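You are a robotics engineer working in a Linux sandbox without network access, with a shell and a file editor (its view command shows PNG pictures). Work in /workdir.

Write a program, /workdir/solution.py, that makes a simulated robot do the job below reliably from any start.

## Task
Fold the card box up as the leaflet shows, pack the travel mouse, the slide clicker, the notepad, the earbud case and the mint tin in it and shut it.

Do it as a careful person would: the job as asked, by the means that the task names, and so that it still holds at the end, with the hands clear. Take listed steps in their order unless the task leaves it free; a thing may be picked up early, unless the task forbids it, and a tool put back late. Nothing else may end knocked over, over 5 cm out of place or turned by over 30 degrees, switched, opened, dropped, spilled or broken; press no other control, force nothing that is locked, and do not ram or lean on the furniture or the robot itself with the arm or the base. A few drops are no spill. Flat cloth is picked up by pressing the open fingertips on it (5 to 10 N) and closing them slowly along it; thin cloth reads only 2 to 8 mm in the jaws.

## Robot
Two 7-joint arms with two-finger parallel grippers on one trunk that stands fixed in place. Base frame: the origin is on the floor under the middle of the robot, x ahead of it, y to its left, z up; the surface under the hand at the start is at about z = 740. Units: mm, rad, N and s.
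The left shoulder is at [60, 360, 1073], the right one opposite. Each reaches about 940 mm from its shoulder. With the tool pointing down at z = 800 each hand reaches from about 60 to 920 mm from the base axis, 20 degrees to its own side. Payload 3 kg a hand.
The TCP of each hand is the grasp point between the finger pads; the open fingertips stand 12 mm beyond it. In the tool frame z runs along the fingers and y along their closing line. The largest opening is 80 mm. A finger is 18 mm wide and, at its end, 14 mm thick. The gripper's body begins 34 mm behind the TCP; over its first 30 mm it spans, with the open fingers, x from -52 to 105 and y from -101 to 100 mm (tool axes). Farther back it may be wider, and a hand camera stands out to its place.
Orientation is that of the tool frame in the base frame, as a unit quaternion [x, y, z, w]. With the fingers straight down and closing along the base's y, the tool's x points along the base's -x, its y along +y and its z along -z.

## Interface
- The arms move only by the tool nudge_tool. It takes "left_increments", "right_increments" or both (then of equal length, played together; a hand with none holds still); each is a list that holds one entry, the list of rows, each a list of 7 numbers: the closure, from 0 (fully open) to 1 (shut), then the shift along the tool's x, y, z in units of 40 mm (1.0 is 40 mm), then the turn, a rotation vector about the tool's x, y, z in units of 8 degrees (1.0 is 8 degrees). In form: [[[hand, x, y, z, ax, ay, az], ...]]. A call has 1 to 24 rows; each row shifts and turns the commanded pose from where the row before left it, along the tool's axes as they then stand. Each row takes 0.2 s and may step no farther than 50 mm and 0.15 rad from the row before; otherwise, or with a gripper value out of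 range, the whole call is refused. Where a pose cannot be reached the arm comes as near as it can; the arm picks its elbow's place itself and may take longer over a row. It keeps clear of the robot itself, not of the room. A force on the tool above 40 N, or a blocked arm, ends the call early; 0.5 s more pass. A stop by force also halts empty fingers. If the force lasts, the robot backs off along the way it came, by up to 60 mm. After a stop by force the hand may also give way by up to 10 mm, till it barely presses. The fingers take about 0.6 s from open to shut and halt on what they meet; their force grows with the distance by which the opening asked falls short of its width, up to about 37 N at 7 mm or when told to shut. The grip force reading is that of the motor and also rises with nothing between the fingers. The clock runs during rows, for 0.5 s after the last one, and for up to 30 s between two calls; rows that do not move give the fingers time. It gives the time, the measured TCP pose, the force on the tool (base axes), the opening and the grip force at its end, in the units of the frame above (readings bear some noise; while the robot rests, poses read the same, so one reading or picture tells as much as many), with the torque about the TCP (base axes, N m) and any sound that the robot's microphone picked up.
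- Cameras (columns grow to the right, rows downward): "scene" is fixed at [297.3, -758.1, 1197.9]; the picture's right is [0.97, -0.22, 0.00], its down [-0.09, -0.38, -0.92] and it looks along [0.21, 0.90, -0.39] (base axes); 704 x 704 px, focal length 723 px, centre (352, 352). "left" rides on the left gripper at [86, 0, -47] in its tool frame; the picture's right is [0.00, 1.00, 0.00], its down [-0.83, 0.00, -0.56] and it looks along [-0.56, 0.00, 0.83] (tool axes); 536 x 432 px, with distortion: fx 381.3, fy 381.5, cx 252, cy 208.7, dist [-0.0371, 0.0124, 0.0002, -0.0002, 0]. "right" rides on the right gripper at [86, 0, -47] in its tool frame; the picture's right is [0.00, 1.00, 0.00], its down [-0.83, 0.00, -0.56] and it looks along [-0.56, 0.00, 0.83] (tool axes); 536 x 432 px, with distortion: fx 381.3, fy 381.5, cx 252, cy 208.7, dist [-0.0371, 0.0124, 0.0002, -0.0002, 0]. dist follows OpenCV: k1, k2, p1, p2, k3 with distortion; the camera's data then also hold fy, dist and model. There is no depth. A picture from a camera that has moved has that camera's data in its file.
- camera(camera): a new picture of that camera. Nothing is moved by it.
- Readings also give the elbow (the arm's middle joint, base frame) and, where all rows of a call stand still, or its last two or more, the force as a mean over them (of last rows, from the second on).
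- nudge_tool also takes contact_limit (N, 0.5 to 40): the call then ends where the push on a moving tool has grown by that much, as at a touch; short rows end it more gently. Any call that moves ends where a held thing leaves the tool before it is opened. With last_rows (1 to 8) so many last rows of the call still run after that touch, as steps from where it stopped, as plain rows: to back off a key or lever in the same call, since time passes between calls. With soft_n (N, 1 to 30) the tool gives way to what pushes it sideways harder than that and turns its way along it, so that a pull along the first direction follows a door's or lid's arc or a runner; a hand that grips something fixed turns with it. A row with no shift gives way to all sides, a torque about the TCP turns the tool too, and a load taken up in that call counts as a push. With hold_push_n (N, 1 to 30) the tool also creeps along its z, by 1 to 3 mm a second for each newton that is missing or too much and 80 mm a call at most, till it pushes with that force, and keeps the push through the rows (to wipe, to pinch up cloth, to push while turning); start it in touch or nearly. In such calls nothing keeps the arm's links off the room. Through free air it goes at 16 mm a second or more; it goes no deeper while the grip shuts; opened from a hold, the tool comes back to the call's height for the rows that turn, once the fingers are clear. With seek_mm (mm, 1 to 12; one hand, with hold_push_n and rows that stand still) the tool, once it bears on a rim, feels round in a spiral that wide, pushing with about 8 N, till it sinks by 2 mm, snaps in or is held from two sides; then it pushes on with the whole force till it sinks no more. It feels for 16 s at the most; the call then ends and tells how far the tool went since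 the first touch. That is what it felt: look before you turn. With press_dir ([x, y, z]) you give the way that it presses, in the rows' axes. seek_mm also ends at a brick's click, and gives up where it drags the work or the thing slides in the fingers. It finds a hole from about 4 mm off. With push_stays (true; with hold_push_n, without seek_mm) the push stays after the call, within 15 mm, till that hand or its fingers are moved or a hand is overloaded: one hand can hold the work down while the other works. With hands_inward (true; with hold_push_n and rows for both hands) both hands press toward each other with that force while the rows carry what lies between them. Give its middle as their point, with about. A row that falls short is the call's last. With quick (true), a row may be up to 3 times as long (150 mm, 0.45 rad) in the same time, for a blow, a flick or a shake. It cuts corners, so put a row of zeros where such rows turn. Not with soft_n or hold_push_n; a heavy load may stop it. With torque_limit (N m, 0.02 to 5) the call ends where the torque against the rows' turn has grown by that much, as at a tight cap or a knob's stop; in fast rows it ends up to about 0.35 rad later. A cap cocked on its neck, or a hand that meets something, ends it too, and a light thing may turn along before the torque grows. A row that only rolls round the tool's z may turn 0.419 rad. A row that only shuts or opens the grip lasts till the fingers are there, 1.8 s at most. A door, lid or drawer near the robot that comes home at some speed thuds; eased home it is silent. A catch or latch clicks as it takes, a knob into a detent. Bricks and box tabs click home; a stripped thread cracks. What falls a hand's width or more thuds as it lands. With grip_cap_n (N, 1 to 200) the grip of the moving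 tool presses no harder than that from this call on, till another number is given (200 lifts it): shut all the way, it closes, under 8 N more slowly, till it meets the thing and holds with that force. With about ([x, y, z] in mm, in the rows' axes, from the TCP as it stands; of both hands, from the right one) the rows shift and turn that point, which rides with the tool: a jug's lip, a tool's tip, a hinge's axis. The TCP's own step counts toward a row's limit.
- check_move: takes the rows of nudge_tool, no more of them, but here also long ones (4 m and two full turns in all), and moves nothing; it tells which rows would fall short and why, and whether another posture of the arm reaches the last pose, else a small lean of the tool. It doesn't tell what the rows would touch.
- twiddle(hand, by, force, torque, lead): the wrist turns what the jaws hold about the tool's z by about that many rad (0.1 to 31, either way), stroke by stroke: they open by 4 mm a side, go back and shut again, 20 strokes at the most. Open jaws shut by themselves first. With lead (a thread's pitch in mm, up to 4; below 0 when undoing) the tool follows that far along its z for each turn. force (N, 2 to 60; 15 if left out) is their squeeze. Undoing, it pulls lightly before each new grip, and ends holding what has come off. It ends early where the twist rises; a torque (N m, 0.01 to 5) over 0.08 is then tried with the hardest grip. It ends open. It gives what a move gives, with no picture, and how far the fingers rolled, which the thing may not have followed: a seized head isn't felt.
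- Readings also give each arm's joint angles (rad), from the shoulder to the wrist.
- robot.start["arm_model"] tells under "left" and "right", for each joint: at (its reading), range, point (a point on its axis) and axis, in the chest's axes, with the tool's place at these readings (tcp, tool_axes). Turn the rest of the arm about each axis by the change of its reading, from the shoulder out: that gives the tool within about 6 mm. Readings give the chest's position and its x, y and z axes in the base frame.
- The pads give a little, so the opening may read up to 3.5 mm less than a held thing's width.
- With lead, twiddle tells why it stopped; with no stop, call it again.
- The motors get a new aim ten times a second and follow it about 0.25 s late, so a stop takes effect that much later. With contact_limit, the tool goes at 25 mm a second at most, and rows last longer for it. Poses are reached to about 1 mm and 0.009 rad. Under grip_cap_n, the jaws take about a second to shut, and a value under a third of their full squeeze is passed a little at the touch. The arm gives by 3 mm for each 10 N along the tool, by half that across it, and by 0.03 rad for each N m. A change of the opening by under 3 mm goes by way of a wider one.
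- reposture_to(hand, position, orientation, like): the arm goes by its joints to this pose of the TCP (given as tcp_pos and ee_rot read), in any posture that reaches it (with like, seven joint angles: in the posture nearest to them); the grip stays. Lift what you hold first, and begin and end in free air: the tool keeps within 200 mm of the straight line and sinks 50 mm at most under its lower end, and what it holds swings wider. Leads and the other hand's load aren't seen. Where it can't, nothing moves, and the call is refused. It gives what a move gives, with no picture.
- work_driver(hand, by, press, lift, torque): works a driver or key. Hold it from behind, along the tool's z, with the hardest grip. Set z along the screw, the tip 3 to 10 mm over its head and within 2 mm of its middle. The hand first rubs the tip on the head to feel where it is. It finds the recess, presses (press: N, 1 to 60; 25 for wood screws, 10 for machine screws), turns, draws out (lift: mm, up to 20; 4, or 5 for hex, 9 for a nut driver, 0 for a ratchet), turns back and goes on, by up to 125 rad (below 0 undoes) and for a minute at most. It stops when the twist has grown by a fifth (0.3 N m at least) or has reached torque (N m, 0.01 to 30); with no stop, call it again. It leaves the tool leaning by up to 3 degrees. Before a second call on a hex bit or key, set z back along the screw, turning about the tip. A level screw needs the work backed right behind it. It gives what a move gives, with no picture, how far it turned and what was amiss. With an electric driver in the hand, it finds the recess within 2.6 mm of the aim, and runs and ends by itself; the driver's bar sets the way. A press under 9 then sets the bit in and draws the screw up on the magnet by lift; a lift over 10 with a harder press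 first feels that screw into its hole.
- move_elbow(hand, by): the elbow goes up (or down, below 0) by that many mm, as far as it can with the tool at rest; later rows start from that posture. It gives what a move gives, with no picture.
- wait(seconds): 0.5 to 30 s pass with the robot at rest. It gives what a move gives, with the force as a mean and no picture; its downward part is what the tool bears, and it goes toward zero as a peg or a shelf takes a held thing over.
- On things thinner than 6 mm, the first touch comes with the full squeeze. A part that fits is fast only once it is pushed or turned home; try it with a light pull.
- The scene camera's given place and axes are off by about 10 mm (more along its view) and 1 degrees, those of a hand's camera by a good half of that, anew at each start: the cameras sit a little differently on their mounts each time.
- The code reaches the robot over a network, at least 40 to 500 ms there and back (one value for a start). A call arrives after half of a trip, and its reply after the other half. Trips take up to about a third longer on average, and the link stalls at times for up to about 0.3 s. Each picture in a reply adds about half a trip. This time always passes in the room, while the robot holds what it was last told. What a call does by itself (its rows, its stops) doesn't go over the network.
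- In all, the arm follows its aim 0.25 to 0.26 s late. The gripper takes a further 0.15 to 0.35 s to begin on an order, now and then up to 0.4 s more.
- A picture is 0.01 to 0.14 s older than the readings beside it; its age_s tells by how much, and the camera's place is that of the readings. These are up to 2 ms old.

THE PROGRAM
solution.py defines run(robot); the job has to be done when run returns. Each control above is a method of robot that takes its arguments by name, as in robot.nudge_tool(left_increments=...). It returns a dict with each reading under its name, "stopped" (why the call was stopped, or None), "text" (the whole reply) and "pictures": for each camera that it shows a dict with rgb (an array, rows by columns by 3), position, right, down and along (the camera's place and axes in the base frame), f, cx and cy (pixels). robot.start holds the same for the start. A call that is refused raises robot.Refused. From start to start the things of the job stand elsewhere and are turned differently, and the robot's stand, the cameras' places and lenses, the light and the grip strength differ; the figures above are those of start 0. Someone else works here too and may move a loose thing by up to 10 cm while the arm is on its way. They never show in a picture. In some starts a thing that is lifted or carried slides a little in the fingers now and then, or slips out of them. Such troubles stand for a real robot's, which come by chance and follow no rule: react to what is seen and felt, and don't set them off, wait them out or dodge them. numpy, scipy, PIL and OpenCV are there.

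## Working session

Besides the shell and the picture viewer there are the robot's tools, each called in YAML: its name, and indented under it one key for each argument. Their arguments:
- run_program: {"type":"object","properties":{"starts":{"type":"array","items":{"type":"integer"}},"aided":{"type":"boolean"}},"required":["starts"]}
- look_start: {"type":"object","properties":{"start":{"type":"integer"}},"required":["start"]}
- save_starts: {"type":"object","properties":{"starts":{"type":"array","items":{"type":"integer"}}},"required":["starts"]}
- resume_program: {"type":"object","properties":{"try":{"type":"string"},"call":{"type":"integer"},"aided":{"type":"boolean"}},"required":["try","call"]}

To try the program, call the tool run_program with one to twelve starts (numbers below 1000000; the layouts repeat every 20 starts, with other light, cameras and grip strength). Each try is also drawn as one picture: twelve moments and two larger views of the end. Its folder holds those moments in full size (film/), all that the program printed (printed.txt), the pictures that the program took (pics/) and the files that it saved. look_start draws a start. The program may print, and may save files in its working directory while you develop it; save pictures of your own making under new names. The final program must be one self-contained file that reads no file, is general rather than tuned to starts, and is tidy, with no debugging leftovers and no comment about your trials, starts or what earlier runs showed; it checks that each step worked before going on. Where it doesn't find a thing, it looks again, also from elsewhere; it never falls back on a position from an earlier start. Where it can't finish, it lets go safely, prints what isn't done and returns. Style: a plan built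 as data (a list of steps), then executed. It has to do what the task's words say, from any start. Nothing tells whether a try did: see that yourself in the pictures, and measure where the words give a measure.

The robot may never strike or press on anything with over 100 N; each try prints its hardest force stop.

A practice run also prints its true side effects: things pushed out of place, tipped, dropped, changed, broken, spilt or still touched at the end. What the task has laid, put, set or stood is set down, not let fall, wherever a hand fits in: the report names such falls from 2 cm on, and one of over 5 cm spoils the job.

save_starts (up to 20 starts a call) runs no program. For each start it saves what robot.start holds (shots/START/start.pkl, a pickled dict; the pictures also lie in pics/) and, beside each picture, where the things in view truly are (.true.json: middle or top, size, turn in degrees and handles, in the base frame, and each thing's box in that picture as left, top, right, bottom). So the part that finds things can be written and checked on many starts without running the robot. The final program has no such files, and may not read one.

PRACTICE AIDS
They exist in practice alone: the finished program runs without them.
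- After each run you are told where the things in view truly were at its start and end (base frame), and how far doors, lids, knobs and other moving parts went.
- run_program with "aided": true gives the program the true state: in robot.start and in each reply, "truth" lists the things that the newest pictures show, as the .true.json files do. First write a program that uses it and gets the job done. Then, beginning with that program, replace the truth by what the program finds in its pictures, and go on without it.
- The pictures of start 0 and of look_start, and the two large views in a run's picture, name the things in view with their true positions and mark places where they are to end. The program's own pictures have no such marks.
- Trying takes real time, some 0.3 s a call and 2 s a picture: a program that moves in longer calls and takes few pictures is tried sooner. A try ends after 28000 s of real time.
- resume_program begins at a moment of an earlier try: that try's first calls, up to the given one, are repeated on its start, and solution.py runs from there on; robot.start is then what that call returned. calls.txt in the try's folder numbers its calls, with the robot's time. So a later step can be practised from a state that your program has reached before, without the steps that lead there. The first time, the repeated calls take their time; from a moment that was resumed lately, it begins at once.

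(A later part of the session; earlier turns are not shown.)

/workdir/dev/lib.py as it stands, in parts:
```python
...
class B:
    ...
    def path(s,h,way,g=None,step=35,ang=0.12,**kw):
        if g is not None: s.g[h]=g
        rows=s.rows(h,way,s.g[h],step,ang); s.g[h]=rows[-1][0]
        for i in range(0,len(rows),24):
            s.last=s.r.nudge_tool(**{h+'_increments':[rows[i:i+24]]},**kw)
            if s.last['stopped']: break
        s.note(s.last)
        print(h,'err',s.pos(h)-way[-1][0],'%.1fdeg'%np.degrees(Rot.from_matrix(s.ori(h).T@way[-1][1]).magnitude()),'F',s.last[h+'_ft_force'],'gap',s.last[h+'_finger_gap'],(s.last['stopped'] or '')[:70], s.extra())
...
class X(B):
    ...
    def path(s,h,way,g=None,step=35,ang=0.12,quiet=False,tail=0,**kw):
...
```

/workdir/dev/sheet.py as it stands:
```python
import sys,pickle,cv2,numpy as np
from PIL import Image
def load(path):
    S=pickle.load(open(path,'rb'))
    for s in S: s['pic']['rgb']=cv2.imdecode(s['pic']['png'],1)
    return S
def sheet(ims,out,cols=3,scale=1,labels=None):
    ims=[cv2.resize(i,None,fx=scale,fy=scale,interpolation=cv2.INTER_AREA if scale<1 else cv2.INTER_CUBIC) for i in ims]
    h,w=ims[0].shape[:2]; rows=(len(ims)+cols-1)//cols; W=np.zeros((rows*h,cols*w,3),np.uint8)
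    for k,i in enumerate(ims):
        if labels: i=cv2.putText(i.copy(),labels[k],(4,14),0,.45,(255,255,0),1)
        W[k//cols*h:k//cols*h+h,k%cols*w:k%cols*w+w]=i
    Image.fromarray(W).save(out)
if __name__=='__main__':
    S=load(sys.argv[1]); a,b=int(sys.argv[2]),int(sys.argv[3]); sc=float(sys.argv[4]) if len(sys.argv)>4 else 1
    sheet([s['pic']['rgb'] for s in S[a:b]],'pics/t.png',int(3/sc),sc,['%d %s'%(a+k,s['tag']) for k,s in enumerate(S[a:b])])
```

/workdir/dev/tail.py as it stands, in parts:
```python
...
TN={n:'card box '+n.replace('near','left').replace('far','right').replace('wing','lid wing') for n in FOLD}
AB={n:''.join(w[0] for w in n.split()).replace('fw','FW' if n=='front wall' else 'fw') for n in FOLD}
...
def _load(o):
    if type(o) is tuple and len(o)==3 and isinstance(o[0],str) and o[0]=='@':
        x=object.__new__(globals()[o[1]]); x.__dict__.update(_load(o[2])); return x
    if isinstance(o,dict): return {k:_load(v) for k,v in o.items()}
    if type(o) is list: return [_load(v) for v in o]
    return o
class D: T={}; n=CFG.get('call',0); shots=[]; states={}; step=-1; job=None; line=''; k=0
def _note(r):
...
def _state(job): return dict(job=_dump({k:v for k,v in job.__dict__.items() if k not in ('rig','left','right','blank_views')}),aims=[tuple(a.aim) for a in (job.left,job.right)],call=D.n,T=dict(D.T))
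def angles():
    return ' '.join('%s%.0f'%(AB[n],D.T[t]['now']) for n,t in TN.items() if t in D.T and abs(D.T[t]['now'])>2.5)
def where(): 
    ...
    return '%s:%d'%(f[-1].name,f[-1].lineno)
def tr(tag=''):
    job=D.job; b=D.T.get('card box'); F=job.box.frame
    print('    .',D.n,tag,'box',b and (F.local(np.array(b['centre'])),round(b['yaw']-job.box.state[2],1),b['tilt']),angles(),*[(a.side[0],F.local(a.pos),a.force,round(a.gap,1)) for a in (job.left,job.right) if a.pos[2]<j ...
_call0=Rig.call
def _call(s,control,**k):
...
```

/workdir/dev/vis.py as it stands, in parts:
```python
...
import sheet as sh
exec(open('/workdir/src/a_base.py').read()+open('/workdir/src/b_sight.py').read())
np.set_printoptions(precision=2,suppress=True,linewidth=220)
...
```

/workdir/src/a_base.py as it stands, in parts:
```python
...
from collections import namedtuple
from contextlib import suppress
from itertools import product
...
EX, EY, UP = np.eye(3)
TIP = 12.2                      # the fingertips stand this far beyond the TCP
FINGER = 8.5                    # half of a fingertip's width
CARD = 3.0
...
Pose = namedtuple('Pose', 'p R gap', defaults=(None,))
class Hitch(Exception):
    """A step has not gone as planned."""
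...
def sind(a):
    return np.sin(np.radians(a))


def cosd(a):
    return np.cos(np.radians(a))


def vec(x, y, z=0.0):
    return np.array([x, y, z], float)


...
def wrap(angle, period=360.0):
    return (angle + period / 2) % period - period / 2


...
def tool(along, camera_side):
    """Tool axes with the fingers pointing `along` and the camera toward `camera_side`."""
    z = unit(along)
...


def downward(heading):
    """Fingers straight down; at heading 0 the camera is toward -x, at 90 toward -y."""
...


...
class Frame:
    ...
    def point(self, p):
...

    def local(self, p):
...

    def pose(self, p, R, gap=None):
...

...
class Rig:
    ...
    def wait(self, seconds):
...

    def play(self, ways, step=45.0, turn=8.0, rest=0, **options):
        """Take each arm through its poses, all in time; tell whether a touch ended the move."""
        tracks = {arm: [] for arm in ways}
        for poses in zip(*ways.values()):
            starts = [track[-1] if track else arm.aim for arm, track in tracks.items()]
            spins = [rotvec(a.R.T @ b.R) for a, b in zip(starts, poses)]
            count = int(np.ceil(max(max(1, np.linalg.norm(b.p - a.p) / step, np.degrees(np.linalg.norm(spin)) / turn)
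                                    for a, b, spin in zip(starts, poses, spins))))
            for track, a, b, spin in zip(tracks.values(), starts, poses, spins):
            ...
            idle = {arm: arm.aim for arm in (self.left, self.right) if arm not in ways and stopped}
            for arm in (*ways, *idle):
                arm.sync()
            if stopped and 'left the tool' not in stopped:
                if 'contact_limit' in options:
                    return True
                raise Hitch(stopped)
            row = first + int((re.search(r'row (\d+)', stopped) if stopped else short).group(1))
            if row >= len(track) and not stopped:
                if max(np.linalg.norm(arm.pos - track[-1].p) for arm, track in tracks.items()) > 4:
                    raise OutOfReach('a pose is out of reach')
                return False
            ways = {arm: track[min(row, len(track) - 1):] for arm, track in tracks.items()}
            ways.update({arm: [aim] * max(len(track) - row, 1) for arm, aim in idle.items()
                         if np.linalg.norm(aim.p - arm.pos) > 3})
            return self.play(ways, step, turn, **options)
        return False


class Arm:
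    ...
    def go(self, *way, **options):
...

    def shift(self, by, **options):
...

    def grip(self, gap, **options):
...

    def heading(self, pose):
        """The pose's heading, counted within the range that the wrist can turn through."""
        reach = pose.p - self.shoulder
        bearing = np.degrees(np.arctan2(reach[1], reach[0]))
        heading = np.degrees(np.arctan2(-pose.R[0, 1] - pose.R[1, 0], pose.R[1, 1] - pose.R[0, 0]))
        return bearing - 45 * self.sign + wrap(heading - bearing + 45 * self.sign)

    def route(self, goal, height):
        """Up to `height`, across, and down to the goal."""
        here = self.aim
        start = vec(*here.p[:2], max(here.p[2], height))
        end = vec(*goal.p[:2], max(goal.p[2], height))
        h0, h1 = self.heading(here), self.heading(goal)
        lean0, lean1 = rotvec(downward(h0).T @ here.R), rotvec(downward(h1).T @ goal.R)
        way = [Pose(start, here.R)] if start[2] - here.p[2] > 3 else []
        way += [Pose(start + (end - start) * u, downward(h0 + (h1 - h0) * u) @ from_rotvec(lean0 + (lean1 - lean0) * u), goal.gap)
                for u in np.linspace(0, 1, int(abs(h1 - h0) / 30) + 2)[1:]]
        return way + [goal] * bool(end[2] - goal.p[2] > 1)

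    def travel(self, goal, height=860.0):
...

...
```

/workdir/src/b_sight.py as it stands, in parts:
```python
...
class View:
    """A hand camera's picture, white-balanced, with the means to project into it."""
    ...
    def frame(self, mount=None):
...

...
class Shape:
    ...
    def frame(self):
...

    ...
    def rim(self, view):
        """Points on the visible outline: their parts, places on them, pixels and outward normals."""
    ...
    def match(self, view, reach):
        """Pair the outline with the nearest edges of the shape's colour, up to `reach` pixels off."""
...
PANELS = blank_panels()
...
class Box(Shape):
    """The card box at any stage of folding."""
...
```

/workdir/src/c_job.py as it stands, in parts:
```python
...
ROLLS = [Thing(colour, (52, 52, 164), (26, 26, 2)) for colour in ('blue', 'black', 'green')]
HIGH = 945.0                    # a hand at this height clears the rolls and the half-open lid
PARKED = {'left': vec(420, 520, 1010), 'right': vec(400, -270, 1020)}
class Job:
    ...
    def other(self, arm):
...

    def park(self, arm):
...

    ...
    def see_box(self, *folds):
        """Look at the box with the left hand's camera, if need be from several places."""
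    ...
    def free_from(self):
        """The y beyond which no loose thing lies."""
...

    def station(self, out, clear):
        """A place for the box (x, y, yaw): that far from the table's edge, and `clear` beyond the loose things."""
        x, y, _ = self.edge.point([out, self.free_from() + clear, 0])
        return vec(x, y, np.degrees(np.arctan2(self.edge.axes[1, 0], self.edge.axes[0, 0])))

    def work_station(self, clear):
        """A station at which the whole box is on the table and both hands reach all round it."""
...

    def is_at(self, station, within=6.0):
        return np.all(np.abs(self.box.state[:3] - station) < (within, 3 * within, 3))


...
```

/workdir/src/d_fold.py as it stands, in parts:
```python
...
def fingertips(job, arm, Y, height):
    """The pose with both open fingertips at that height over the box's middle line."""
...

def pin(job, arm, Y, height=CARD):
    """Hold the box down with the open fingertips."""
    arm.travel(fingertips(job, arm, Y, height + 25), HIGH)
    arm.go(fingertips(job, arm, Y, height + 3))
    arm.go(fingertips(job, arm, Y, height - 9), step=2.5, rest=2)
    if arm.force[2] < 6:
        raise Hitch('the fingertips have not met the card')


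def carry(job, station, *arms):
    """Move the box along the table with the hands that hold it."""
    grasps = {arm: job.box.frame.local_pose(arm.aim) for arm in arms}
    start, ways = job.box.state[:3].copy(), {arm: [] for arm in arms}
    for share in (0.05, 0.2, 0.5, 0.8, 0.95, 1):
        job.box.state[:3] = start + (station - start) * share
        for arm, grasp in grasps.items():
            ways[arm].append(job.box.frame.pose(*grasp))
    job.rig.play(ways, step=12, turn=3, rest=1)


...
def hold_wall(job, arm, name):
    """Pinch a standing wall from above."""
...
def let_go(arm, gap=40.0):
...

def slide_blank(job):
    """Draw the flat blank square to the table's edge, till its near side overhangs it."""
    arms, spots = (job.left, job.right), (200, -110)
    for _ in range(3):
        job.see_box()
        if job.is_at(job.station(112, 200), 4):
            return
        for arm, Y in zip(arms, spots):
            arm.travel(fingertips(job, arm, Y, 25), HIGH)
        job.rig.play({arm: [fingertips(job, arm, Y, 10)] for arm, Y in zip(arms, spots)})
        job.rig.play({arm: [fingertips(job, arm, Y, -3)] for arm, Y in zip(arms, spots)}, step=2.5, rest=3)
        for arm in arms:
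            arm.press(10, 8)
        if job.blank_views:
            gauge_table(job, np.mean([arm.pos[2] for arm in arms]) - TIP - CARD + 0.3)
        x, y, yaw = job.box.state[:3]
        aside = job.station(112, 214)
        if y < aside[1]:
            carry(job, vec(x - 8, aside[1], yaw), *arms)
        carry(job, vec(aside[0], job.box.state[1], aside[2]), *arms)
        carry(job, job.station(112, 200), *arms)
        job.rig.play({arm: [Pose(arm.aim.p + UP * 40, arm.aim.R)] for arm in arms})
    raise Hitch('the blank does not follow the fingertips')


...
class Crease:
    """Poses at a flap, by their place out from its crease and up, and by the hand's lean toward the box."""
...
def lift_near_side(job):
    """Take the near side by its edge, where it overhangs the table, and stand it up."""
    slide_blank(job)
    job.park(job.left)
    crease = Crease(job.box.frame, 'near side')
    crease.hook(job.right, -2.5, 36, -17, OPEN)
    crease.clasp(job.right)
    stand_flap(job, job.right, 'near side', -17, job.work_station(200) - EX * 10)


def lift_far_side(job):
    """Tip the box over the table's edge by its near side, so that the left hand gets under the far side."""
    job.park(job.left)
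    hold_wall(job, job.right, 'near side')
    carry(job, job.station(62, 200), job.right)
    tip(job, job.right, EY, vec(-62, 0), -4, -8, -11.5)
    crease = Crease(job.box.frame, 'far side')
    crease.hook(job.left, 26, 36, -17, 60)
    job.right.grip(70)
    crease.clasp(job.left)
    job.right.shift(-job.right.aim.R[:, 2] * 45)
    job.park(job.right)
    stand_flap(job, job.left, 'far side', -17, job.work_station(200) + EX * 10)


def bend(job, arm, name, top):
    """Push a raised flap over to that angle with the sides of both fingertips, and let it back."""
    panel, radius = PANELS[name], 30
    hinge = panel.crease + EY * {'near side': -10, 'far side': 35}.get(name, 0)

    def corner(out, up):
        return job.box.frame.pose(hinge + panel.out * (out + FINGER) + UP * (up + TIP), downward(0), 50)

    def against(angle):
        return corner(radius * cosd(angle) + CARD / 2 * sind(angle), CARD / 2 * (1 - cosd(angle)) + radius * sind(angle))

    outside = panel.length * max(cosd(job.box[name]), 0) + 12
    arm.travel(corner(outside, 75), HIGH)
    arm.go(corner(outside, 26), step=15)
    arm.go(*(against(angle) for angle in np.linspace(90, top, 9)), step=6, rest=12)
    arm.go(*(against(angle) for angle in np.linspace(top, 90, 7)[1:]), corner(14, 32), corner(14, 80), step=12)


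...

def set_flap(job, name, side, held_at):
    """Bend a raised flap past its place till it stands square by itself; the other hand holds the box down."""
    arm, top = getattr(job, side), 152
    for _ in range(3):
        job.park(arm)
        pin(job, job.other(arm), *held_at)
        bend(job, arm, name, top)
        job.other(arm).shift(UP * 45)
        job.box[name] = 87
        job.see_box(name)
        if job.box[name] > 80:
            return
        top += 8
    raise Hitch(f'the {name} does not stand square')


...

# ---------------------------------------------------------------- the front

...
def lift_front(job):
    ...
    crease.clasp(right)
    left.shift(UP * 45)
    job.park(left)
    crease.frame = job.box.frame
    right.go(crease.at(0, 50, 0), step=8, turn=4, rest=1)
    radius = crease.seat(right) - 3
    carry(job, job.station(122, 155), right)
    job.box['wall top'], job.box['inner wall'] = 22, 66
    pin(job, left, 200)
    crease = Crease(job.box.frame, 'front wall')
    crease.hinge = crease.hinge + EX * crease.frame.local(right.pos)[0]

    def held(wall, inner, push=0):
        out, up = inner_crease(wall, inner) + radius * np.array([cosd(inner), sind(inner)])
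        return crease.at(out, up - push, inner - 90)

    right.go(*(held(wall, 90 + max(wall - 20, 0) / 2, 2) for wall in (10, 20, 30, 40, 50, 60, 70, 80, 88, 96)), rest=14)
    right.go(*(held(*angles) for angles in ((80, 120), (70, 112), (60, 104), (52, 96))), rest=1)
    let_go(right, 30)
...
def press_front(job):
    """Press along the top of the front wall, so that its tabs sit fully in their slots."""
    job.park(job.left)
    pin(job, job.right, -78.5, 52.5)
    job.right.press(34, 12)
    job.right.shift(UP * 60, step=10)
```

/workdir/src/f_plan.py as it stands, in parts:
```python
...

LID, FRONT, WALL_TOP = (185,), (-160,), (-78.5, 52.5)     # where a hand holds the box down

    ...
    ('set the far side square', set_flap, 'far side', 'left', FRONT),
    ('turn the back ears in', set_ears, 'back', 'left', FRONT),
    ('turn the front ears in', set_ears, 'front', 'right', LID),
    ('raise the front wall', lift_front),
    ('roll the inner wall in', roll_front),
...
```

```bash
    print('    .',D.n,tag,'box',b and (F.local(np.array(b['centre'])),round(b['yaw']-job.box.state[2],1),b['tilt']),angles(),*[(a.side[0],F.local(a.pos),a.force,round(a.gap,1)) for a in (job.left,job.right) if a.pos[2]<job.table+200])
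_call0=Rig.call
def _call(s,control,**k):
    D.n+=1; r=_call0(s,control,**k); _note(r); t=r['text']
    x=re.findall(r'out of reach.*?(\(row.*)',t)+re.findall('heard: .*',t)
    if (r['stopped'] and not ('contact_limit' in k and 'changed by' in r['stopped'])) or x: print('   !',D.n,where(),(r['stopped'] or '')[11:75],*[y[:90] for y in x])
    if D.step in CFG.get('trace',()) and control=='nudge_tool' and min(a.pos[2] for a in (s.left,s.right) if a.side+'_increments' in k)<D.job.table+CFG.get('below',110): tr(where())
    return r
Rig.call=_call
_view0=Job.view
def _view(s,arm):
    v=_view0(s,arm); pic=dict(v.camera); pic['png']=cv2.imencode('.png',pic.pop('rgb'))[1]
    D.shots.append(dict(tag='%d/%d %s'%(D.step,D.n,arm.side[0]),side=arm.side,pic=pic,hands=[(a.pos,a.ori,a.gap) for a in (arm,s.other(arm))],truth=dict(D.T),state=_state(s)['job'])); return v
Job.view=_view
_sfit0=Shape.fit
def _sfit(s,*a,**k):
    f=_sfit0(s,*a,**k)
    if isinstance(s,Box): D.fit=f
    return f
Shape.fit=_sfit
_fit0=Job.fit_box
def _fit(s,views,folds=(),*a,**k):
    before=s.box.state.copy(); ok=_fit0(s,views,folds,*a,**k); b=D.T.get('card box'); st=s.box.state
    print('  see#%d'%(len(D.shots)-1),'' if ok else 'FAILED','%.2f'%D.fit.share,'moved',st[:3]-before[:3],*(['err',st[:3]-[*b['centre'][:2],b['yaw']]] if b else ['at',st[:3]]),*['%s=%.0f'%(AB[n],s.box[n]) for n in folds],'|',angles()); return ok
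Job.fit_box=_fit
def run(robot):
    job=D.job=Job(robot); _note(robot.start); t0=time.time()
    if CFG.get('state'):
        st=pickle.loads(base64.b64decode(CFG['state'])); job.__dict__.update(_load(st['job'])); D.T={**st['T'],**D.T}
        job.left.aim,job.right.aim=(Pose(*a) for a in st['aims'])
    try:
        for k,(title,action,*arguments) in enumerate(PLAN):
            if not CFG.get('first',0)<=k<=CFG.get('last',99) or k in CFG.get('skip',()): continue
            D.step=k; D.states[k]=_state(job); print(k,title,'call',D.n,'t=%.0f'%job.rig.last['t'])
            if CFG.get('retry'): carry_out(job,title,action,arguments)
            else: action(job,*arguments)
            D.states[k+1]=_state(job)
            if k==0:
                print('  table %.1f edge %.1f'%(job.table,job.edge.origin[0]),job.edge.axes[1,0].round(3),'leaf',job.leaflet.origin[:2],'rolls',len(job.rolls),'fit %.2f'%D.fit.share,'things',*[s.state[:2]-D.T[n]['centre'][:2] for n,s in job.things.items() if n in D.T])
        if 'extra' in globals(): extra(job)
    except Hitch as e: print('HITCH',D.n,e,[(f.name,f.lineno) for f in traceback.extract_tb(e.__traceback__)][1:4]); tr()
    except Exception: print(traceback.format_exc()[-900:])
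    print('end t=%.0f real %.0f table %.1f'%(job.rig.last['t'],time.time()-t0,job.table),angles())
    pickle.dump(D.shots,open('shots.pkl','wb')); pickle.dump(D.states,open('states.pkl','wb'))
E
cat > dev/build.py <<'E'
"""build.py [final] [from=RUN:STEP] [last=N] [trace=1,2] [retry=1] [skip=..] [extra=file]"""
import sys,glob,pickle,base64
src=''.join(open(f).read() for f in sorted(glob.glob('/workdir/src/*.py')))
a=dict(x.split('=') if '=' in x else (x,1) for x in sys.argv[1:]); cfg={}
if 'final' not in a:
    if 'from' in a:
        r,k=a['from'].split(':'); d=sorted(glob.glob('/workdir/runs/%s*'%r))[-1]; st=pickle.load(open(d+'/states.pkl','rb'))[int(k)]
        cfg.update(state=base64.b64encode(pickle.dumps(st)).decode(),first=int(k),call=st['call']); print('resume',d.split('/')[-1],'call',st['call'])
    for k in ('last','retry','below','first'):
        if k in a: cfg[k]=int(a[k])
    for k in ('trace','skip'):
        if k in a: cfg[k]=[int(x) for x in a[k].split(',')]
    src+='\nCFG=%r\n'%cfg+open('/workdir/dev/tail.py').read()
    if 'extra' in a: src+=open(a['extra']).read()
compile(src,'solution.py','exec'); open('/workdir/solution.py','w').write(src)
E
python3 dev/build.py last=8 && python3 -m pyflakes solution.py 2>&1 | head; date
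```

```text
python3.13: No module named pyflakes
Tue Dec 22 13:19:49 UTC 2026
```

run_program:
  starts: [10]
  aided: true

```text
start 10: the program ran to its end; ended at 1060 s after 1048 calls; force stops 0; side effects: desk box lid is still touched; picture: runs/053_start10/film.png
truly, at the start (base frame, mm): card box middle [549.0, 168.0, 741.0], turned 8.0 degrees; travel mouse middle [509.0, -123.0, 754.0], turned 71.0 degrees; card box inside top [548.0, 170.0, 743.0], turned 8.0 degrees; slide clicker middle [582.0, -250.0, 749.0], turned 136.0 degrees; notepad middle [680.0, -200.0, 750.0], turned -14.0 degrees; earbud case middle [647.0, -71.0, 751.0], turned 41.0 degrees; mint tin middle [770.0, -204.0, 749.0], turned 34.0 degrees; blue bag roll middle [505.0, -375.0, 822.0], turned -90.0 degrees; black bag roll middle [600.0, -375.0, 822.0], turned -90.0 degrees; green bag roll middle [695.0, -375.0, 822.0], turned -90.0 degrees; rod middle [600.0, -463.0, 760.0], turned -90.0 degrees; card box right side middle [668.0, 185.0, 741.0], turned to 0.0 degrees (shut 90.0, open 0.0); card box back wall middle [533.0, 273.0, 741.0], turned to -0.0 degrees (shut 90.0, open 0.0); card box front wall middle [564.0, 63.0, 741.0], turned to -0.0 degrees (shut 90.0, open 0.0); card box right back ear middle [653.0, 290.0, 741.0], turned to 0.0 degrees (shut 90.0, open 0.0); card box right front ear middle [684.0, 79.0, 741.0], turned to -0.0 degrees (shut 90.0, open 0.0)
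truly, at the end (base frame, mm): card box middle [525.0, 163.0, 742.0], turned 1.0 degrees; travel mouse middle [509.0, -123.0, 754.0], turned 71.0 degrees; card box inside top [525.0, 165.0, 743.0], turned 1.0 degrees; slide clicker middle [582.0, -250.0, 749.0], turned 136.0 degrees; notepad middle [680.0, -200.0, 750.0], turned -14.0 degrees; earbud case middle [647.0, -71.0, 751.0], turned 41.0 degrees; mint tin middle [770.0, -204.0, 749.0], turned 34.0 degrees; card box lid middle [521.0, 370.0, 741.0], turned to 0.1 degrees (shut 90.0, open 0.0); card box back wall middle [523.0, 269.0, 741.0], turned to -0.1 degrees (shut 90.0, open 0.0); card box left lid wing middle [410.0, 372.0, 742.0], turned to 0.3 degrees (shut 90.0, open 0.0); card box right lid wing middle [632.0, 375.0, 742.0], turned to 0.3 degrees (shut 90.0, open 0.0); card box lid flap middle [520.0, 467.0, 742.0], turned to 0.1 degrees (shut 90.0, open 0.0); card box left back ear middle [410.0, 267.0, 760.0], turned to -0.0 degrees (shut 90.0, open 0.0); card box right back ear middle [644.0, 271.0, 742.0], turned to -0.0 degrees (shut 90.0, open 0.0); card box left side middle [412.0, 161.0, 760.0], turned to 48.6 degrees (shut 90.0, open 0.0); card box left front ear middle [414.0, 54.0, 760.0], turned to -0.0 degrees (shut 90.0, open 0.0)
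truly, parts that move: card box right side turns from 90 (shut) to 0 (open) degrees: 0 at the start, 0 to 3.1 on the way, 1.1 at the end; card box back wall turns from 90 (shut) to 0 (open) degrees: -0 at the start, -0.4 to -0 on the way, -0.1 at the end; card box front wall turns from 90 (shut) to 0 (open) degrees: -0 at the start, -0.1 to 0.5 on the way, 0.3 at the end; card box right back ear turns from 90 (shut) to 0 (open) degrees: 0 at the start, 0 to 0 on the way, -0 at the end; card box right front ear turns from 90 (shut) to 0 (open) degrees: -0 at the start, -0 to 0.6 on the way, 0.6 at the end; card box wall top turns from 90 (shut) to 0 (open) degrees: -0 at the start, -0 to 0.5 on the way, 0.5 at the end; card box inner wall turns from 90 (shut) to 0 (open) degrees: 0 at the start, 0 to 0 on the way, -0 at the end; card box left side turns from 90 (shut) to 0 (open) degrees: 0 at the start, 0 to 93.7 on the way, 48.6 at the end
 ! 1032 bend:997  (row 1: the arm would meet the other arm; short by 37.0 mm and 0.0 rad)
   ! 1033 bend:997  (row 1: the arm would meet the other arm; short by 39.0 mm and 0.0 rad)
   ! 1034 bend:997  (row 1: the arm would meet the other arm; short by 38.0 mm and 0.0 rad)
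   ! 1035 bend:997  (row 1: the arm would meet the other arm; short by 38.0 mm and 0.0 rad)
   ! 1036 bend:997  (row 1: the arm would meet the other arm; short by 38.0 mm and 0.0 rad)
   ! 1037 bend:997  (row 1: the arm would meet the other arm; short by 36.0 mm and 0.0 rad)
   ! 1038 bend:997  (row 1: the arm would meet the other arm; short by 38.0 mm and 0.0 rad)
   ! 1039 bend:997  (row 1: the arm would meet the other arm; short by 38.0 mm and 0.0 rad)
   ! 1040 bend:997  (row 1: the arm would meet the other arm; short by 37.0 mm and 0.0 rad)
   ! 1041 bend:997  (row 1: the arm would meet the other arm; short by 38.0 mm and 0.0 rad)
   ! 1042 bend:997  (row 1: the arm would meet the other arm; short by 38.0 mm and 0.0 rad)
   ! 1043 bend:997  (row 1: the arm would meet the other arm; short by 38.0 mm and 0.0 rad)
   ! 1044 bend:997  (row 1: the arm would meet the other arm; short by 38.0 mm and 0.0 rad)
   ! 1045 bend:997  (row 1: the arm would meet the other arm; short by 37.0 mm and 0.0 rad)
   ! 1046 bend:997  (row 1: the arm would meet the other arm; short by 39.0 mm and 0.0 rad)
   ! 1047 bend:997  (row 1: the arm would meet the other arm; short by 37.0 mm and 0.0 rad)
   ! 1048 bend:997  (row 1: the arm would meet the other arm; short by 39.0 mm and 0.0 rad)
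iterencode_dict(o, _current_indent_level)
    yield from chunks
    yield from chunks
    yield from chunks
    yield from chunks
    yield buf + _floatstr(value)
                ~~~~~~~~~^^^^^^^
RecursionError: maximum recursion depth exceeded

end t=1060 real 842 table 740.0 ns49
```

```bash
cd /workdir; head -30 runs/053_start10/printed.txt | cut -c1-200; sed -n 60,72p runs/053_start10/calls.txt
```

```text
0 look over the table call 0 t=0
  table 739.2 edge 399.0 -0.0 leaf [786.3 128. ] rolls 2 fit 0.90 things [ 0.4 -0.3] [-0.6  0.7] [0.9 0.9] [0.2 0.1] [0.5 1.1]
1 raise the near side call 26 t=42
  see#12  0.95 moved [-0.2 -0.4  0. ] err [-0.4 -0.3  0.1] | 
  see#13  0.95 moved [10.4  3.8  2.1] err [ 0.4 -0.4  0.1] | 
  see#14  0.92 moved [ 2.   1.4 -0.1] err [ 0.  -0.8 -0.1] | 
  see#15  0.94 moved [-2.   1.   0.9] err [ 0.  -0.2 -0.1] ns=46 | ns50
2 set the near side square call 64 t=132
   ! 68 bend:997  (row 10: the arm would meet the other arm; short by 7.0 mm and 0.0 rad)
   ! 69 bend:997  (row 1: the arm would meet the other arm; short by 38.0 mm and 0.017 rad)
   ! 70 bend:997  (row 1: the arm would meet the other arm; short by 37.0 mm and 0.0 rad)
   ! 71 bend:997  (row 1: the arm would meet the other arm; short by 37.0 mm and 0.0 rad)
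   ! 72 bend:997  (row 1: the arm would meet the other arm; short by 38.0 mm and 0.0 rad)
   ! 73 bend:997  (row 1: the arm would meet the other arm; short by 38.0 mm and 0.0 rad)
   ! 74 bend:997  (row 1: the arm would meet the other arm; short by 39.0 mm and 0.0 rad)
   ! 75 bend:997  (row 1: the arm would meet the other arm; short by 36.0 mm and 0.0 rad)
   ! 76 bend:997  (row 1: the arm would meet the other arm; short by 39.0 mm and 0.0 rad)
   ! 77 bend:997  (row 1: the arm would meet the other arm; short by 38.0 mm and 0.0 rad)
   ! 78 bend:997  (row 1: the arm would meet the other arm; short by 37.0 mm and 0.0 rad)
   ! 79 bend:997  (row 1: the arm would meet the other arm; short by 38.0 mm and 0.0 rad)
   ! 80 bend:997  (row 1: the arm would meet the other arm; short by 37.0 mm and 0.0 rad)
   ! 81 bend:997  (row 1: the arm would meet the other arm; short by 41.0 mm and 0.0 rad)
   ! 82 bend:997  (row 1: the arm would meet the other arm; short by 38.0 mm and 0.0 rad)
   ! 83 bend:997  (row 1: the arm would meet the other arm; short by 39.0 mm and 0.0 rad)
   ! 84 bend:997  (row 1: the arm would meet the other arm; short by 38.0 mm and 0.0 rad)
   ! 85 bend:997  (row 1: the arm would meet the other arm; short by 37.0 mm and 0.0 rad)
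   ! 86 bend:997  (row 1: the arm would meet the other arm; short by 38.0 mm and 0.0 rad)
   ! 87 bend:997  (row 1: the arm would meet the other arm; short by 37.0 mm and 0.0 rad)
   ! 88 bend:997  (row 1: the arm would meet the other arm; short by 37.0 mm and 0.0 rad)
   ! 89 bend:997  (row 1: the arm would meet the other arm; short by 39.0 mm and 0.0 rad)
60 124.3 s nudge_tool
61 125.4 s nudge_tool
62 129.2 s nudge_tool
63 131.7 s nudge_tool
64 131.9 s camera
65 136.0 s nudge_tool
66 136.9 s nudge_tool
67 139.1 s nudge_tool
68 141.8 s nudge_tool
69 142.7 s nudge_tool
70 143.7 s nudge_tool
71 144.6 s nudge_tool
72 145.6 s nudge_tool
```

```bash
cd /workdir; python3 - <<'E'
s=open('src/a_base.py').read()
s=s.replace("def play(self, ways, step=45.0, turn=8.0, rest=0, **options):","def play(self, ways, step=45.0, turn=8.0, rest=0, resumes=4, **options):")
s=s.replace('''            if row >= len(track) and not stopped:
                if max(''','''            if not resumes or row >= len(track) and not stopped:
                if max(''')
s=s.replace("return self.play(ways, step, turn, **options)","return self.play(ways, step, turn, 0, resumes - 1, **options)")
open('src/a_base.py','w').write(s)

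s=open('src/c_job.py').read()
a=s.index("    def station("); b=s.index("    def is_at(")
s=s[:a]+'''    def station(self, out, clear, least_x=0.0):
        """A place for the box (x, y, yaw): that far from the table's edge, and `clear` beyond the loose things."""
        x, y, _ = self.edge.point([out, self.free_from() + clear, 0])
        return vec(max(x, least_x), y, np.degrees(np.arctan2(self.edge.axes[1, 0], self.edge.axes[0, 0])))

'''+s[b:]
s=s.replace("HIGH = 945.0 ","LOW = 90.0                      # over the table; a hand at this height clears the walls of the box\nHIGH = 945.0 ")
open('src/c_job.py','w').write(s)

s=open('src/d_fold.py').read()
a=s.index("def pin("); b=s.index("def carry(")
s=s[:a]+'''@contextmanager
def held_down(job, arm, first_pose, Y, height=CARD):
    """Take an arm to its first pose, while the other holds the box down with its open fingertips."""
    holder = job.other(arm)
    for hand in (job.left, job.right):
        hand.travel(first_pose if hand is arm else fingertips(job, holder, Y, height + 25), job.table + LOW)
    pin(job, holder, Y, height)
    yield
    holder.shift(UP * 45)


def pin(job, arm, Y, height=CARD):
    """Bring the open fingertips down on the card."""
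    arm.go(fingertips(job, arm, Y, height + 3))
    arm.go(fingertips(job, arm, Y, height - 9), step=2.5, rest=2)
    if arm.force[2] < 6:
        raise Hitch('the fingertips have not met the card')


'''+s[b:]
a=s.index("def slide_blank(")
s=s[:a]+'''def bring(job, station, wall):
    """Move the box to a station, unless it is there, with the right hand on one of its walls."""
    if abs(job.box.state[0] - station[0]) > 12 or not job.is_at(station, 20):
        job.park(job.left)
        hold_wall(job, job.right, wall)
        carry(job, station, job.right)
        let_go(job.right)
        job.see_box()


'''+s[a:]
s=s.replace("job.work_station(200) - EX * 10)","job.station(108, 200, 400) - EX * 10)").replace("job.work_station(200) + EX * 10)","job.station(118, 200))")
a=s.index("def bend("); b=s.index("# ---------------------------------------------------------------- the front")
s=s[:a]+'''def flap_stroke(job, arm, name, top):
    """The poses by which the shut fingertips push a raised flap over to that angle, and those that let it back."""
    panel, radius = PANELS[name], 30
    hinge = panel.crease + EY * 45 * arm.sign * (panel.parent == 'floor')

    def corner(out, up):
        return job.box.frame.pose(hinge + panel.out * (out + 14) + UP * (up + TIP), downward(-90 * arm.sign), 0)

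    def against(angle):
        return corner(radius * cosd(angle) + CARD / 2 * sind(angle), CARD / 2 * (1 - cosd(angle)) + radius * sind(angle))

    outside = panel.length * max(cosd(job.box[name]), 0) + 11
    return ([corner(outside, 75), corner(outside, 28), *map(against, np.linspace(100, top, 8))],
            [*map(against, np.linspace(top, 100, 6)[1:]), corner(14, 32), corner(14, 80)])


def ear_stroke(job, arm, name, top):
    """The poses by which the shut fingertips sweep an ear round to that angle, and those that let it back."""
    sx, sy = np.sign(PANELS[name].crease[:2])
    hinge, radius, half = vec(sx * 97.5, sy * 79.8), 36, vec(19, FINGER)

    def against(angle, off=0.0, height=28.0):
        along, normal = vec(-sx * sind(angle), sy * cosd(angle)), vec(sx * cosd(angle), sy * sind(angle))
        place = hinge + along * radius + normal * (np.abs(normal) @ half + CARD / 2 + off)
        return job.box.frame.pose(place + UP * (height + TIP), downward(-90 * arm.sign), 0)

    start = min(job.box[name], 90)
    return ([against(start, 10, 75), against(start, 10), *map(against, np.linspace(start, top, 16))],
            [*map(against, np.linspace(top, 90, 6)[1:]), against(85, 6), against(85, 6, 75)])


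def set_square(job, name, side, held_at):
    """Bend a flap past its place till it stands square by itself."""
    arm, top = getattr(job, side), 154
    for _ in range(3):
        over, back = (ear_stroke if name.endswith('ear') else flap_stroke)(job, arm, name, top)
        with held_down(job, arm, over[0], *held_at):
            arm.go(over[1], step=15)
            arm.go(*over[2:], step=8, rest=10)
            arm.go(*back, step=12)
        job.box[name] = 87
        job.see_box(name)
        if job.box[name] > 80 or name.endswith('ear'):
            return
        top += 8
    raise Hitch(f'the {name} does not stand square')


def turn_ear(job, name, side, held_at):
    """Turn an ear inward, with the box where the hand reaches it and keeps clear of the leaflet."""
    bring(job, job.station(116, 200, 425 * (name == 'near back ear')), 'near side')
    set_square(job, name, side, held_at)


'''+s[b:]
s=s.replace('''    pin(job, left, 200)
    crease = Crease(job.box.frame, 'front wall')
    crease.hinge''','''    left.travel(fingertips(job, left, 240, 30), HIGH)
    pin(job, left, 240)
    crease = Crease(job.box.frame, 'front wall')
    crease.hinge''')
s=s.replace('''    pin(job, left, 200)
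    crease = Crease(job.box.frame, 'front wall')
''','''    left.travel(fingertips(job, left, 240, 30), HIGH)
    pin(job, left, 240)
    crease = Crease(job.box.frame, 'front wall')
''')
s=s.replace('''    pin(job, job.right, -78.5, 52.5)
''','''    job.right.travel(fingertips(job, job.right, -78.5, 80), HIGH)
    pin(job, job.right, -78.5, 52.5)
''')
open('src/d_fold.py','w').write(s)
s=open('src/a_base.py').read()
s=s.replace("from contextlib import suppress","from contextlib import contextmanager, suppress")
open('src/a_base.py','w').write(s)
s=open('src/f_plan.py').read()
s=s.replace("set_flap","set_square").replace("(185,), (-160,)","(245,), (-165,)")
a=s.index("    ('turn the back ears"); b=s.index("    ('raise the front wall")
s=s[:a]+'''    ('turn the far back ear in', turn_ear, 'far back ear', 'left', FRONT),
    ('turn the far front ear in', turn_ear, 'far front ear', 'right', LID),
    ('turn the near front ear in', turn_ear, 'near front ear', 'right', LID),
    ('turn the near back ear in', turn_ear, 'near back ear', 'left', FRONT),
'''+s[b:]
open('src/f_plan.py','w').write(s)
E
python3 dev/build.py from=053:2 last=10 trace=2 below=60
```

```text
resume 053_start10 call 64
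```

resume_program:
  try: "053_start10"
  call: 64
  aided: true

```text
start 10: the program ran to its end; ended at 366 s after 93 calls; force stops 1, the hardest at 40 N; side effects: desk box inner is still touched; desk box right back ear is still touched; picture: runs/054_start10/film.png
truly, at the start (base frame, mm): card box middle [549.0, 168.0, 741.0], turned 8.0 degrees; travel mouse middle [509.0, -123.0, 754.0], turned 71.0 degrees; card box inside top [548.0, 170.0, 743.0], turned 8.0 degrees; slide clicker middle [582.0, -250.0, 749.0], turned 136.0 degrees; notepad middle [680.0, -200.0, 750.0], turned -14.0 degrees; earbud case middle [647.0, -71.0, 751.0], turned 41.0 degrees; mint tin middle [770.0, -204.0, 749.0], turned 34.0 degrees; blue bag roll middle [505.0, -375.0, 822.0], turned -90.0 degrees; black bag roll middle [600.0, -375.0, 822.0], turned -90.0 degrees; green bag roll middle [695.0, -375.0, 822.0], turned -90.0 degrees; rod middle [600.0, -463.0, 760.0], turned -90.0 degrees; card box right side middle [668.0, 185.0, 741.0], turned to 0.0 degrees (shut 90.0, open 0.0); card box back wall middle [533.0, 273.0, 741.0], turned to -0.0 degrees (shut 90.0, open 0.0); card box front wall middle [564.0, 63.0, 741.0], turned to -0.0 degrees (shut 90.0, open 0.0); card box right back ear middle [653.0, 290.0, 741.0], turned to 0.0 degrees (shut 90.0, open 0.0); card box right front ear middle [684.0, 79.0, 741.0], turned to -0.0 degrees (shut 90.0, open 0.0)
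truly, at the end (base frame, mm): card box middle [496.0, 140.0, 742.0], turned 2.0 degrees; travel mouse middle [509.0, -123.0, 754.0], turned 71.0 degrees; card box inside top [496.0, 142.0, 743.0], turned 2.0 degrees; earbud case middle [647.0, -71.0, 751.0], turned 41.0 degrees; mint tin middle [770.0, -204.0, 749.0], turned 34.0 degrees; card box right back ear middle [564.0, 231.0, 766.0], turned to 67.2 degrees (shut 90.0, open 0.0); card box inner wall middle [502.0, -21.0, 742.0], turned to 0.2 degrees (shut 90.0, open 0.0); card box wall top middle [501.0, 6.0, 742.0], turned to -0.2 degrees (shut 90.0, open 0.0); card box front wall middle [500.0, 34.0, 742.0], turned to 0.0 degrees (shut 90.0, open 0.0); card box back wall middle [492.0, 246.0, 742.0], turned to 0.0 degrees (shut 90.0, open 0.0); card box right front ear middle [599.0, 36.0, 766.0], turned to -6.0 degrees (shut 90.0, open 0.0); card box right side middle [592.0, 144.0, 766.0], turned to 89.9 degrees (shut 90.0, open 0.0); card box right lid wing middle [600.0, 354.0, 742.0], turned to 0.5 degrees (shut 90.0, open 0.0); card box left front ear middle [397.0, 30.0, 766.0], turned to -6.5 degrees (shut 90.0, open 0.0); card box lid middle [489.0, 347.0, 742.0], turned to 0.0 degrees (shut 90.0, open 0.0); card box left back ear middle [390.0, 242.0, 766.0], turned to -6.8 degrees (shut 90.0, open 0.0)
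truly, parts that move: card box right side turns from 90 (shut) to 0 (open) degrees: 0 at the start, 0 to 145.6 on the way, 89.9 at the end; card box back wall turns from 90 (shut) to 0 (open) degrees: -0 at the start, -0.4 to 0.1 on the way, 0 at the end; card box front wall turns from 90 (shut) to 0 (open) degrees: -0 at the start, -0.1 to 0.5 on the way, 0 at the end; card box right back ear turns from 90 (shut) to 0 (open) degrees: 0 at the start, -19.6 to 68.8 on the way, 67.2 at the end; card box right front ear turns from 90 (shut) to 0 (open) degrees: -0 at the start, -19.4 to 0.6 on the way, -6 at the end; card box wall top turns from 90 (shut) to 0 (open) degrees: -0 at the start, -0.3 to 0.5 on the way, -0.2 at the end; card box inner wall turns from 90 (shut) to 0 (open) degrees: 0 at the start, 0 to 0.3 on the way, 0.2 at the end; card box left side turns from 90 (shut) to 0 (open) degrees: 0 at the start, 0 to 146.2 on the way, 84.2 at the end
0 | ns82 nfe-3 nbe-3
    . 87 held_down:813 box (array([-0.3,  0. ,  2. ]), np.float64(0.3), 0) ns82 nfe-3 nbe-3 ('l', array([  0.6, 245.1,  38.1]), array([ 0.3, -0.7,  0.2]), 80.0)
    . 89 pin:821 box (array([-0.3,  0. ,  2. ]), np.float64(0.3), 0) ns82 nfe-3 nbe-3 ('l', array([ -0.6, 245. ,  18.2]), array([ 0.4,  0.1, -0.3]), 80.0) ('r', array([-133.5,  -44.4,   85.6]), array([ 0.8,  0.9, -0.4]), 0.2)
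    . 90 pin:822 box (array([ 0.7, -0. ,  2. ]), np.float64(0.3), 0) ns82 nfe-3 nbe-3 ('l', array([  0. , 245.2,  15.1]), array([-5.6,  0.6, 19.1]), 80.0) ('r', array([-133.6,  -44.6,   85.8]), array([ 0.2, -0.6, -0.2]), 0.2)
    . 91 set_square:1039 box (array([ 0.7, -0. ,  2. ]), np.float64(0.3), 0) ns82 nfe-3 nbe-3 ('l', array([  0.1, 245.2,  15.1]), array([-4.1,  0.5, 18.8]), 80.0) ('r', array([-129.7,  -44.8,   40.7]), array([0. , 0.5, 0.5]), 0.2)
    . 92 set_square:1040 box (array([2.7, 0.9, 1. ]), np.float64(0.3), 0) ns146 nfe-21 nbe-3 ('l', array([  0.8, 245.8,  15.1]), array([-2. ,  2.7, 18.3]), 80.0) ('r', array([-81.6, -44.7,  29.9]), array([-8.4, -6.9, 18.9]), 0.2)
    . 94 held_down:816 box (array([2.7, 0.9, 2. ]), np.float64(0.3), 0) ns85 nfe-6 nbe-7 ('l', array([ -1. , 244.7,  52.1]), array([-0.5,  0. , -0.5]), 80.0) ('r', array([-124.2,  -46. ,   93.2]), array([ 0.1,  0.8, -0.4]), 0.2)
  see#2  0.99 moved [2.7 0.6 0.2] err [-0.  -0.4 -0.1] ns=82 | ns85 nfe-6 nbe-7
3 raise the far side call 97 t=218
  see#3  0.85 moved [ 4.1 -2.8 -0.3] err [ 1.1 -1.  -0.3] fs=46 | ns84 nfe-6 nbe-7 fs50
4 set the far side square call 118 t=263
  see#4  0.88 moved [-1.   0.8  0.4] err [ 0.1 -0.2  0.1] fs=74 | ns84 nfe-6 nbe-7 fs77
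  see#5  0.85 moved [0.3 0.4 0.1] err [ 0.4 -0.8  0.2] fs=79 | ns84 nfe-6 nbe-7 fs82
  see#6  0.88 moved [0.1 0.7 0. ] err [ 0.5 -0.1  0.2] fs=82 | ns84 nfe-6 nbe-7 fs85 ffe-6 fbe-6
5 turn the far back ear in call 151 t=349
   ! 157 set_square:1040 row 22 (right hand): the force on the tool passed its limit at 4
HITCH 157 stopped in row 22 (right hand): the force on the tool passed its limit at 40 N (the readings are from after the stop); the commanded pose is now the measured one [('turn_ear', 1053), ('set_square', 1040), ('go', 207)]
    . 157  box (array([-14.6, -20.8,   2. ]), np.float64(1.8), 0) ns84 nfe-6 nbe-7 fs90 ffe-6 fbe69 ('l', array([59.7, 83.8, 41. ]), array([ 0.7,  0.7, -0.5]), 0.0) ('r', array([  -0.3, -168.9,   15.2]), array([-0.1, -0.1,  2.4]), 80.1)
end t=366 real 167 table 740.0 ns84 nfe-6 nbe-7 fs90 ffe-6 fbe69
```

```bash
cd /workdir; python3 - <<'E'
s=open('src/d_fold.py').read()
a=s.index("def flap_stroke("); b=s.index("# ---------------------------------------------------------------- the front")
s=s[:a]+'''def set_square(job, name, side, held_at):
    """Push a raised flap past its place with the shut fingertips, till it stands square by itself."""
    arm, panel = getattr(job, side), PANELS[name]
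    hinge, radius = panel.crease + EY * 40 * arm.sign * (panel.parent == 'floor'), panel.length - 10

    def corner(out, up):
        return job.box.frame.pose(hinge + panel.out * (out + 14) + UP * (up + TIP), downward(-90 * arm.sign), 0)

    def against(angle):
        return corner(radius * cosd(angle) + CARD / 2 * sind(angle), CARD / 2 * (1 - cosd(angle)) + radius * sind(angle))

    for top in (154, 160, 166):
        outside = panel.length * max(cosd(job.box[name]), 0) + 11
        with held_down(job, arm, corner(outside, 75), *held_at):
            arm.go(corner(outside, 28), step=15)
            arm.go(*map(against, np.linspace(100, top, 8)), step=8)
            job.rig.wait(5)
            arm.go(*map(against, np.linspace(top, 100, 6)[1:]), corner(14, 38), corner(14, 80), step=12)
        job.box[name] = 87
        job.see_box(name)
        if job.box[name] > 80:
            return
    raise Hitch(f'the {name} does not stand square')


def turn_ear(job, name, side, held_at):
    """Pinch an ear and turn it inward past its place, so that it stays there."""
    arm, (sx, sy) = getattr(job, side), np.sign(PANELS[name].crease[:2])
    bring(job, job.station(116, 200, 398), 'near side')

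    def held(angle, flip, gap=None, height=38):
        along = vec(-sx * sind(angle), sy * cosd(angle))
        return job.box.frame.pose(vec(sx * 97.5, sy * 79.8, height) + along * 43, tool(-UP, along * flip), gap)

    flip = min((1, -1), key=lambda flip: abs(arm.twist(held(75, flip))))
    start = job.box[name]
    with held_down(job, arm, held(start, flip, 40, 80), *held_at):
        arm.go(held(start, flip), step=15)
        arm.grip(0, grip_cap_n=200)
        if not 1.2 < arm.gap < 6:
            raise Hitch(f'the {name} is not between the fingers')
        arm.go(*(held(angle, flip) for angle in np.linspace(start, 151, 21)[1:]))
        job.rig.wait(3)
        arm.go(*(held(angle, flip) for angle in np.linspace(151, 88, 9)[1:]), rest=1)
        let_go(arm, 30)
    job.box[name] = 85
    job.see_box()


'''+s[b:]
s=s.replace("        job.box[name] = 87\n        job.see_box(name)","        job.box[name] = 87\n        job.see_box(name)")
open('src/d_fold.py','w').write(s)
s=open('src/a_base.py').read()
a=s.index("    def heading(self"); b=s.index("    def route(")
s=s[:a]+'''    def middle_heading(self, place):
        """The heading at which the wrist is in the middle of its range; it turns about 160 either way."""
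        reach = place - self.shoulder
        return np.degrees(np.arctan2(reach[1], reach[0])) - 45 * self.sign

    def twist(self, pose):
        """How far the wrist is turned from the middle of its range at this pose."""
        heading = np.degrees(np.arctan2(-pose.R[0, 1] - pose.R[1, 0], pose.R[1, 1] - pose.R[0, 0]))
        return wrap(heading - self.middle_heading(pose.p))

'''+s[b:]
s=s.replace("h0, h1 = self.heading(here), self.heading(goal)","h0, h1 = (self.middle_heading(pose.p) + self.twist(pose) for pose in (here, goal))")
open('src/a_base.py','w').write(s)
s=open('dev/tail.py').read()
a=s.index("def tr("); b=s.index("_call0=")
s=s[:a]+'''def tr(tag=''):
    job=D.job; b=D.T.get('card box'); F=job.box.frame; f=lambda v:','.join('%.0f'%x for x in v)
    print('    .',D.n,tag,*(['box',f([*F.local(np.array(b['centre'])),b['yaw']-job.box.state[2],b['tilt']])] if b else []),angles(True),*['%s(%s F%s g%.0f)'%(a.side[0].upper(),f(F.local(a.pos)),f(F.axes.T@a.force),a.gap) for a in (job.left,job.right) if a.pos[2]<job.table+200])
'''+s[b:]
s=s.replace('''def angles():
    return ' '.join('%s%.0f'%(AB[n],D.T[t]['now']) for n,t in TN.items() if t in D.T and abs(D.T[t]['now'])>2.5)''','''def angles(changed=False):
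    A={n:D.T[t]['now'] for n,t in TN.items() if t in D.T}; old=D.A; D.A={n:a if abs(a-old.get(n,0))>1.5 else old.get(n,0) for n,a in A.items()}
    return ' '.join('%s%.0f'%(AB[n],a) for n,a in A.items() if abs(a-old.get(n,0)*changed)>1.5)''').replace("class D: T={};","class D: A={}; T={};").replace("for n in folds],'|',angles())","for n in folds],'|',angles(True),*['(%s%.0f)'%(AB[n],D.T[TN[n]]['now']) for n in folds if TN[n] in D.T])")
open('dev/tail.py','w').write(s)
E
cat > dev/vis.py <<'E'
import sys,glob,time,pickle; sys.path.insert(0,'/workdir/dev')
import sheet as sh
exec(''.join(open(f).read() for f in sorted(glob.glob('/workdir/src/*.py'))))
CFG={}; exec(open('/workdir/dev/tail.py').read().split('class D:')[0])
def shots(run):
    S=sh.load(sorted(glob.glob('/workdir/runs/%s*'%run))[-1]+'/shots.pkl')
    for s in S:
        s['job']=_load(s['state']); ln=s['job']['lenses'][s['side']]
        s['v']=View(s['pic'],ln,*(Pose(*h) for h in s['hands']))
    return S
def true_box(s):
    T=s['truth']; b=Box(*T['card box']['centre'][:2],740); b.state[2]=T['card box']['yaw']
    for n,t in TN.items():
        if t in T: b[n]=T[t]['now']
    return b
def draw(v,shapes,reach=3,gain=1.3):
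    im=np.clip(v.camera['rgb']*gain*(0.6+0.4*v.free[...,None]),0,255).astype(np.uint8)
    for s in shapes:
        _,_,uv,_=s.rim(v); _,_,e,n,ok=s.match(v,reach)
        for p,q,k,m in zip(uv,e,ok,n):
            cv2.circle(im,tuple(int(round(a)) for a in p),0,(0,255,0) if k and abs((p-q)@m)<2 else (255,0,0),-1)
    return im
E
python3 dev/build.py from=054:4 last=10 trace=4 below=50; python3 - <<'E'
exec(open('/workdir/dev/vis.py').read())
S=shots('054'); s=S[-1]
sh.sheet([draw(s['v'],[true_box(s)])],'/workdir/pics/t.png',1,2)
E
```

```text
resume 054_start10 call 118
```

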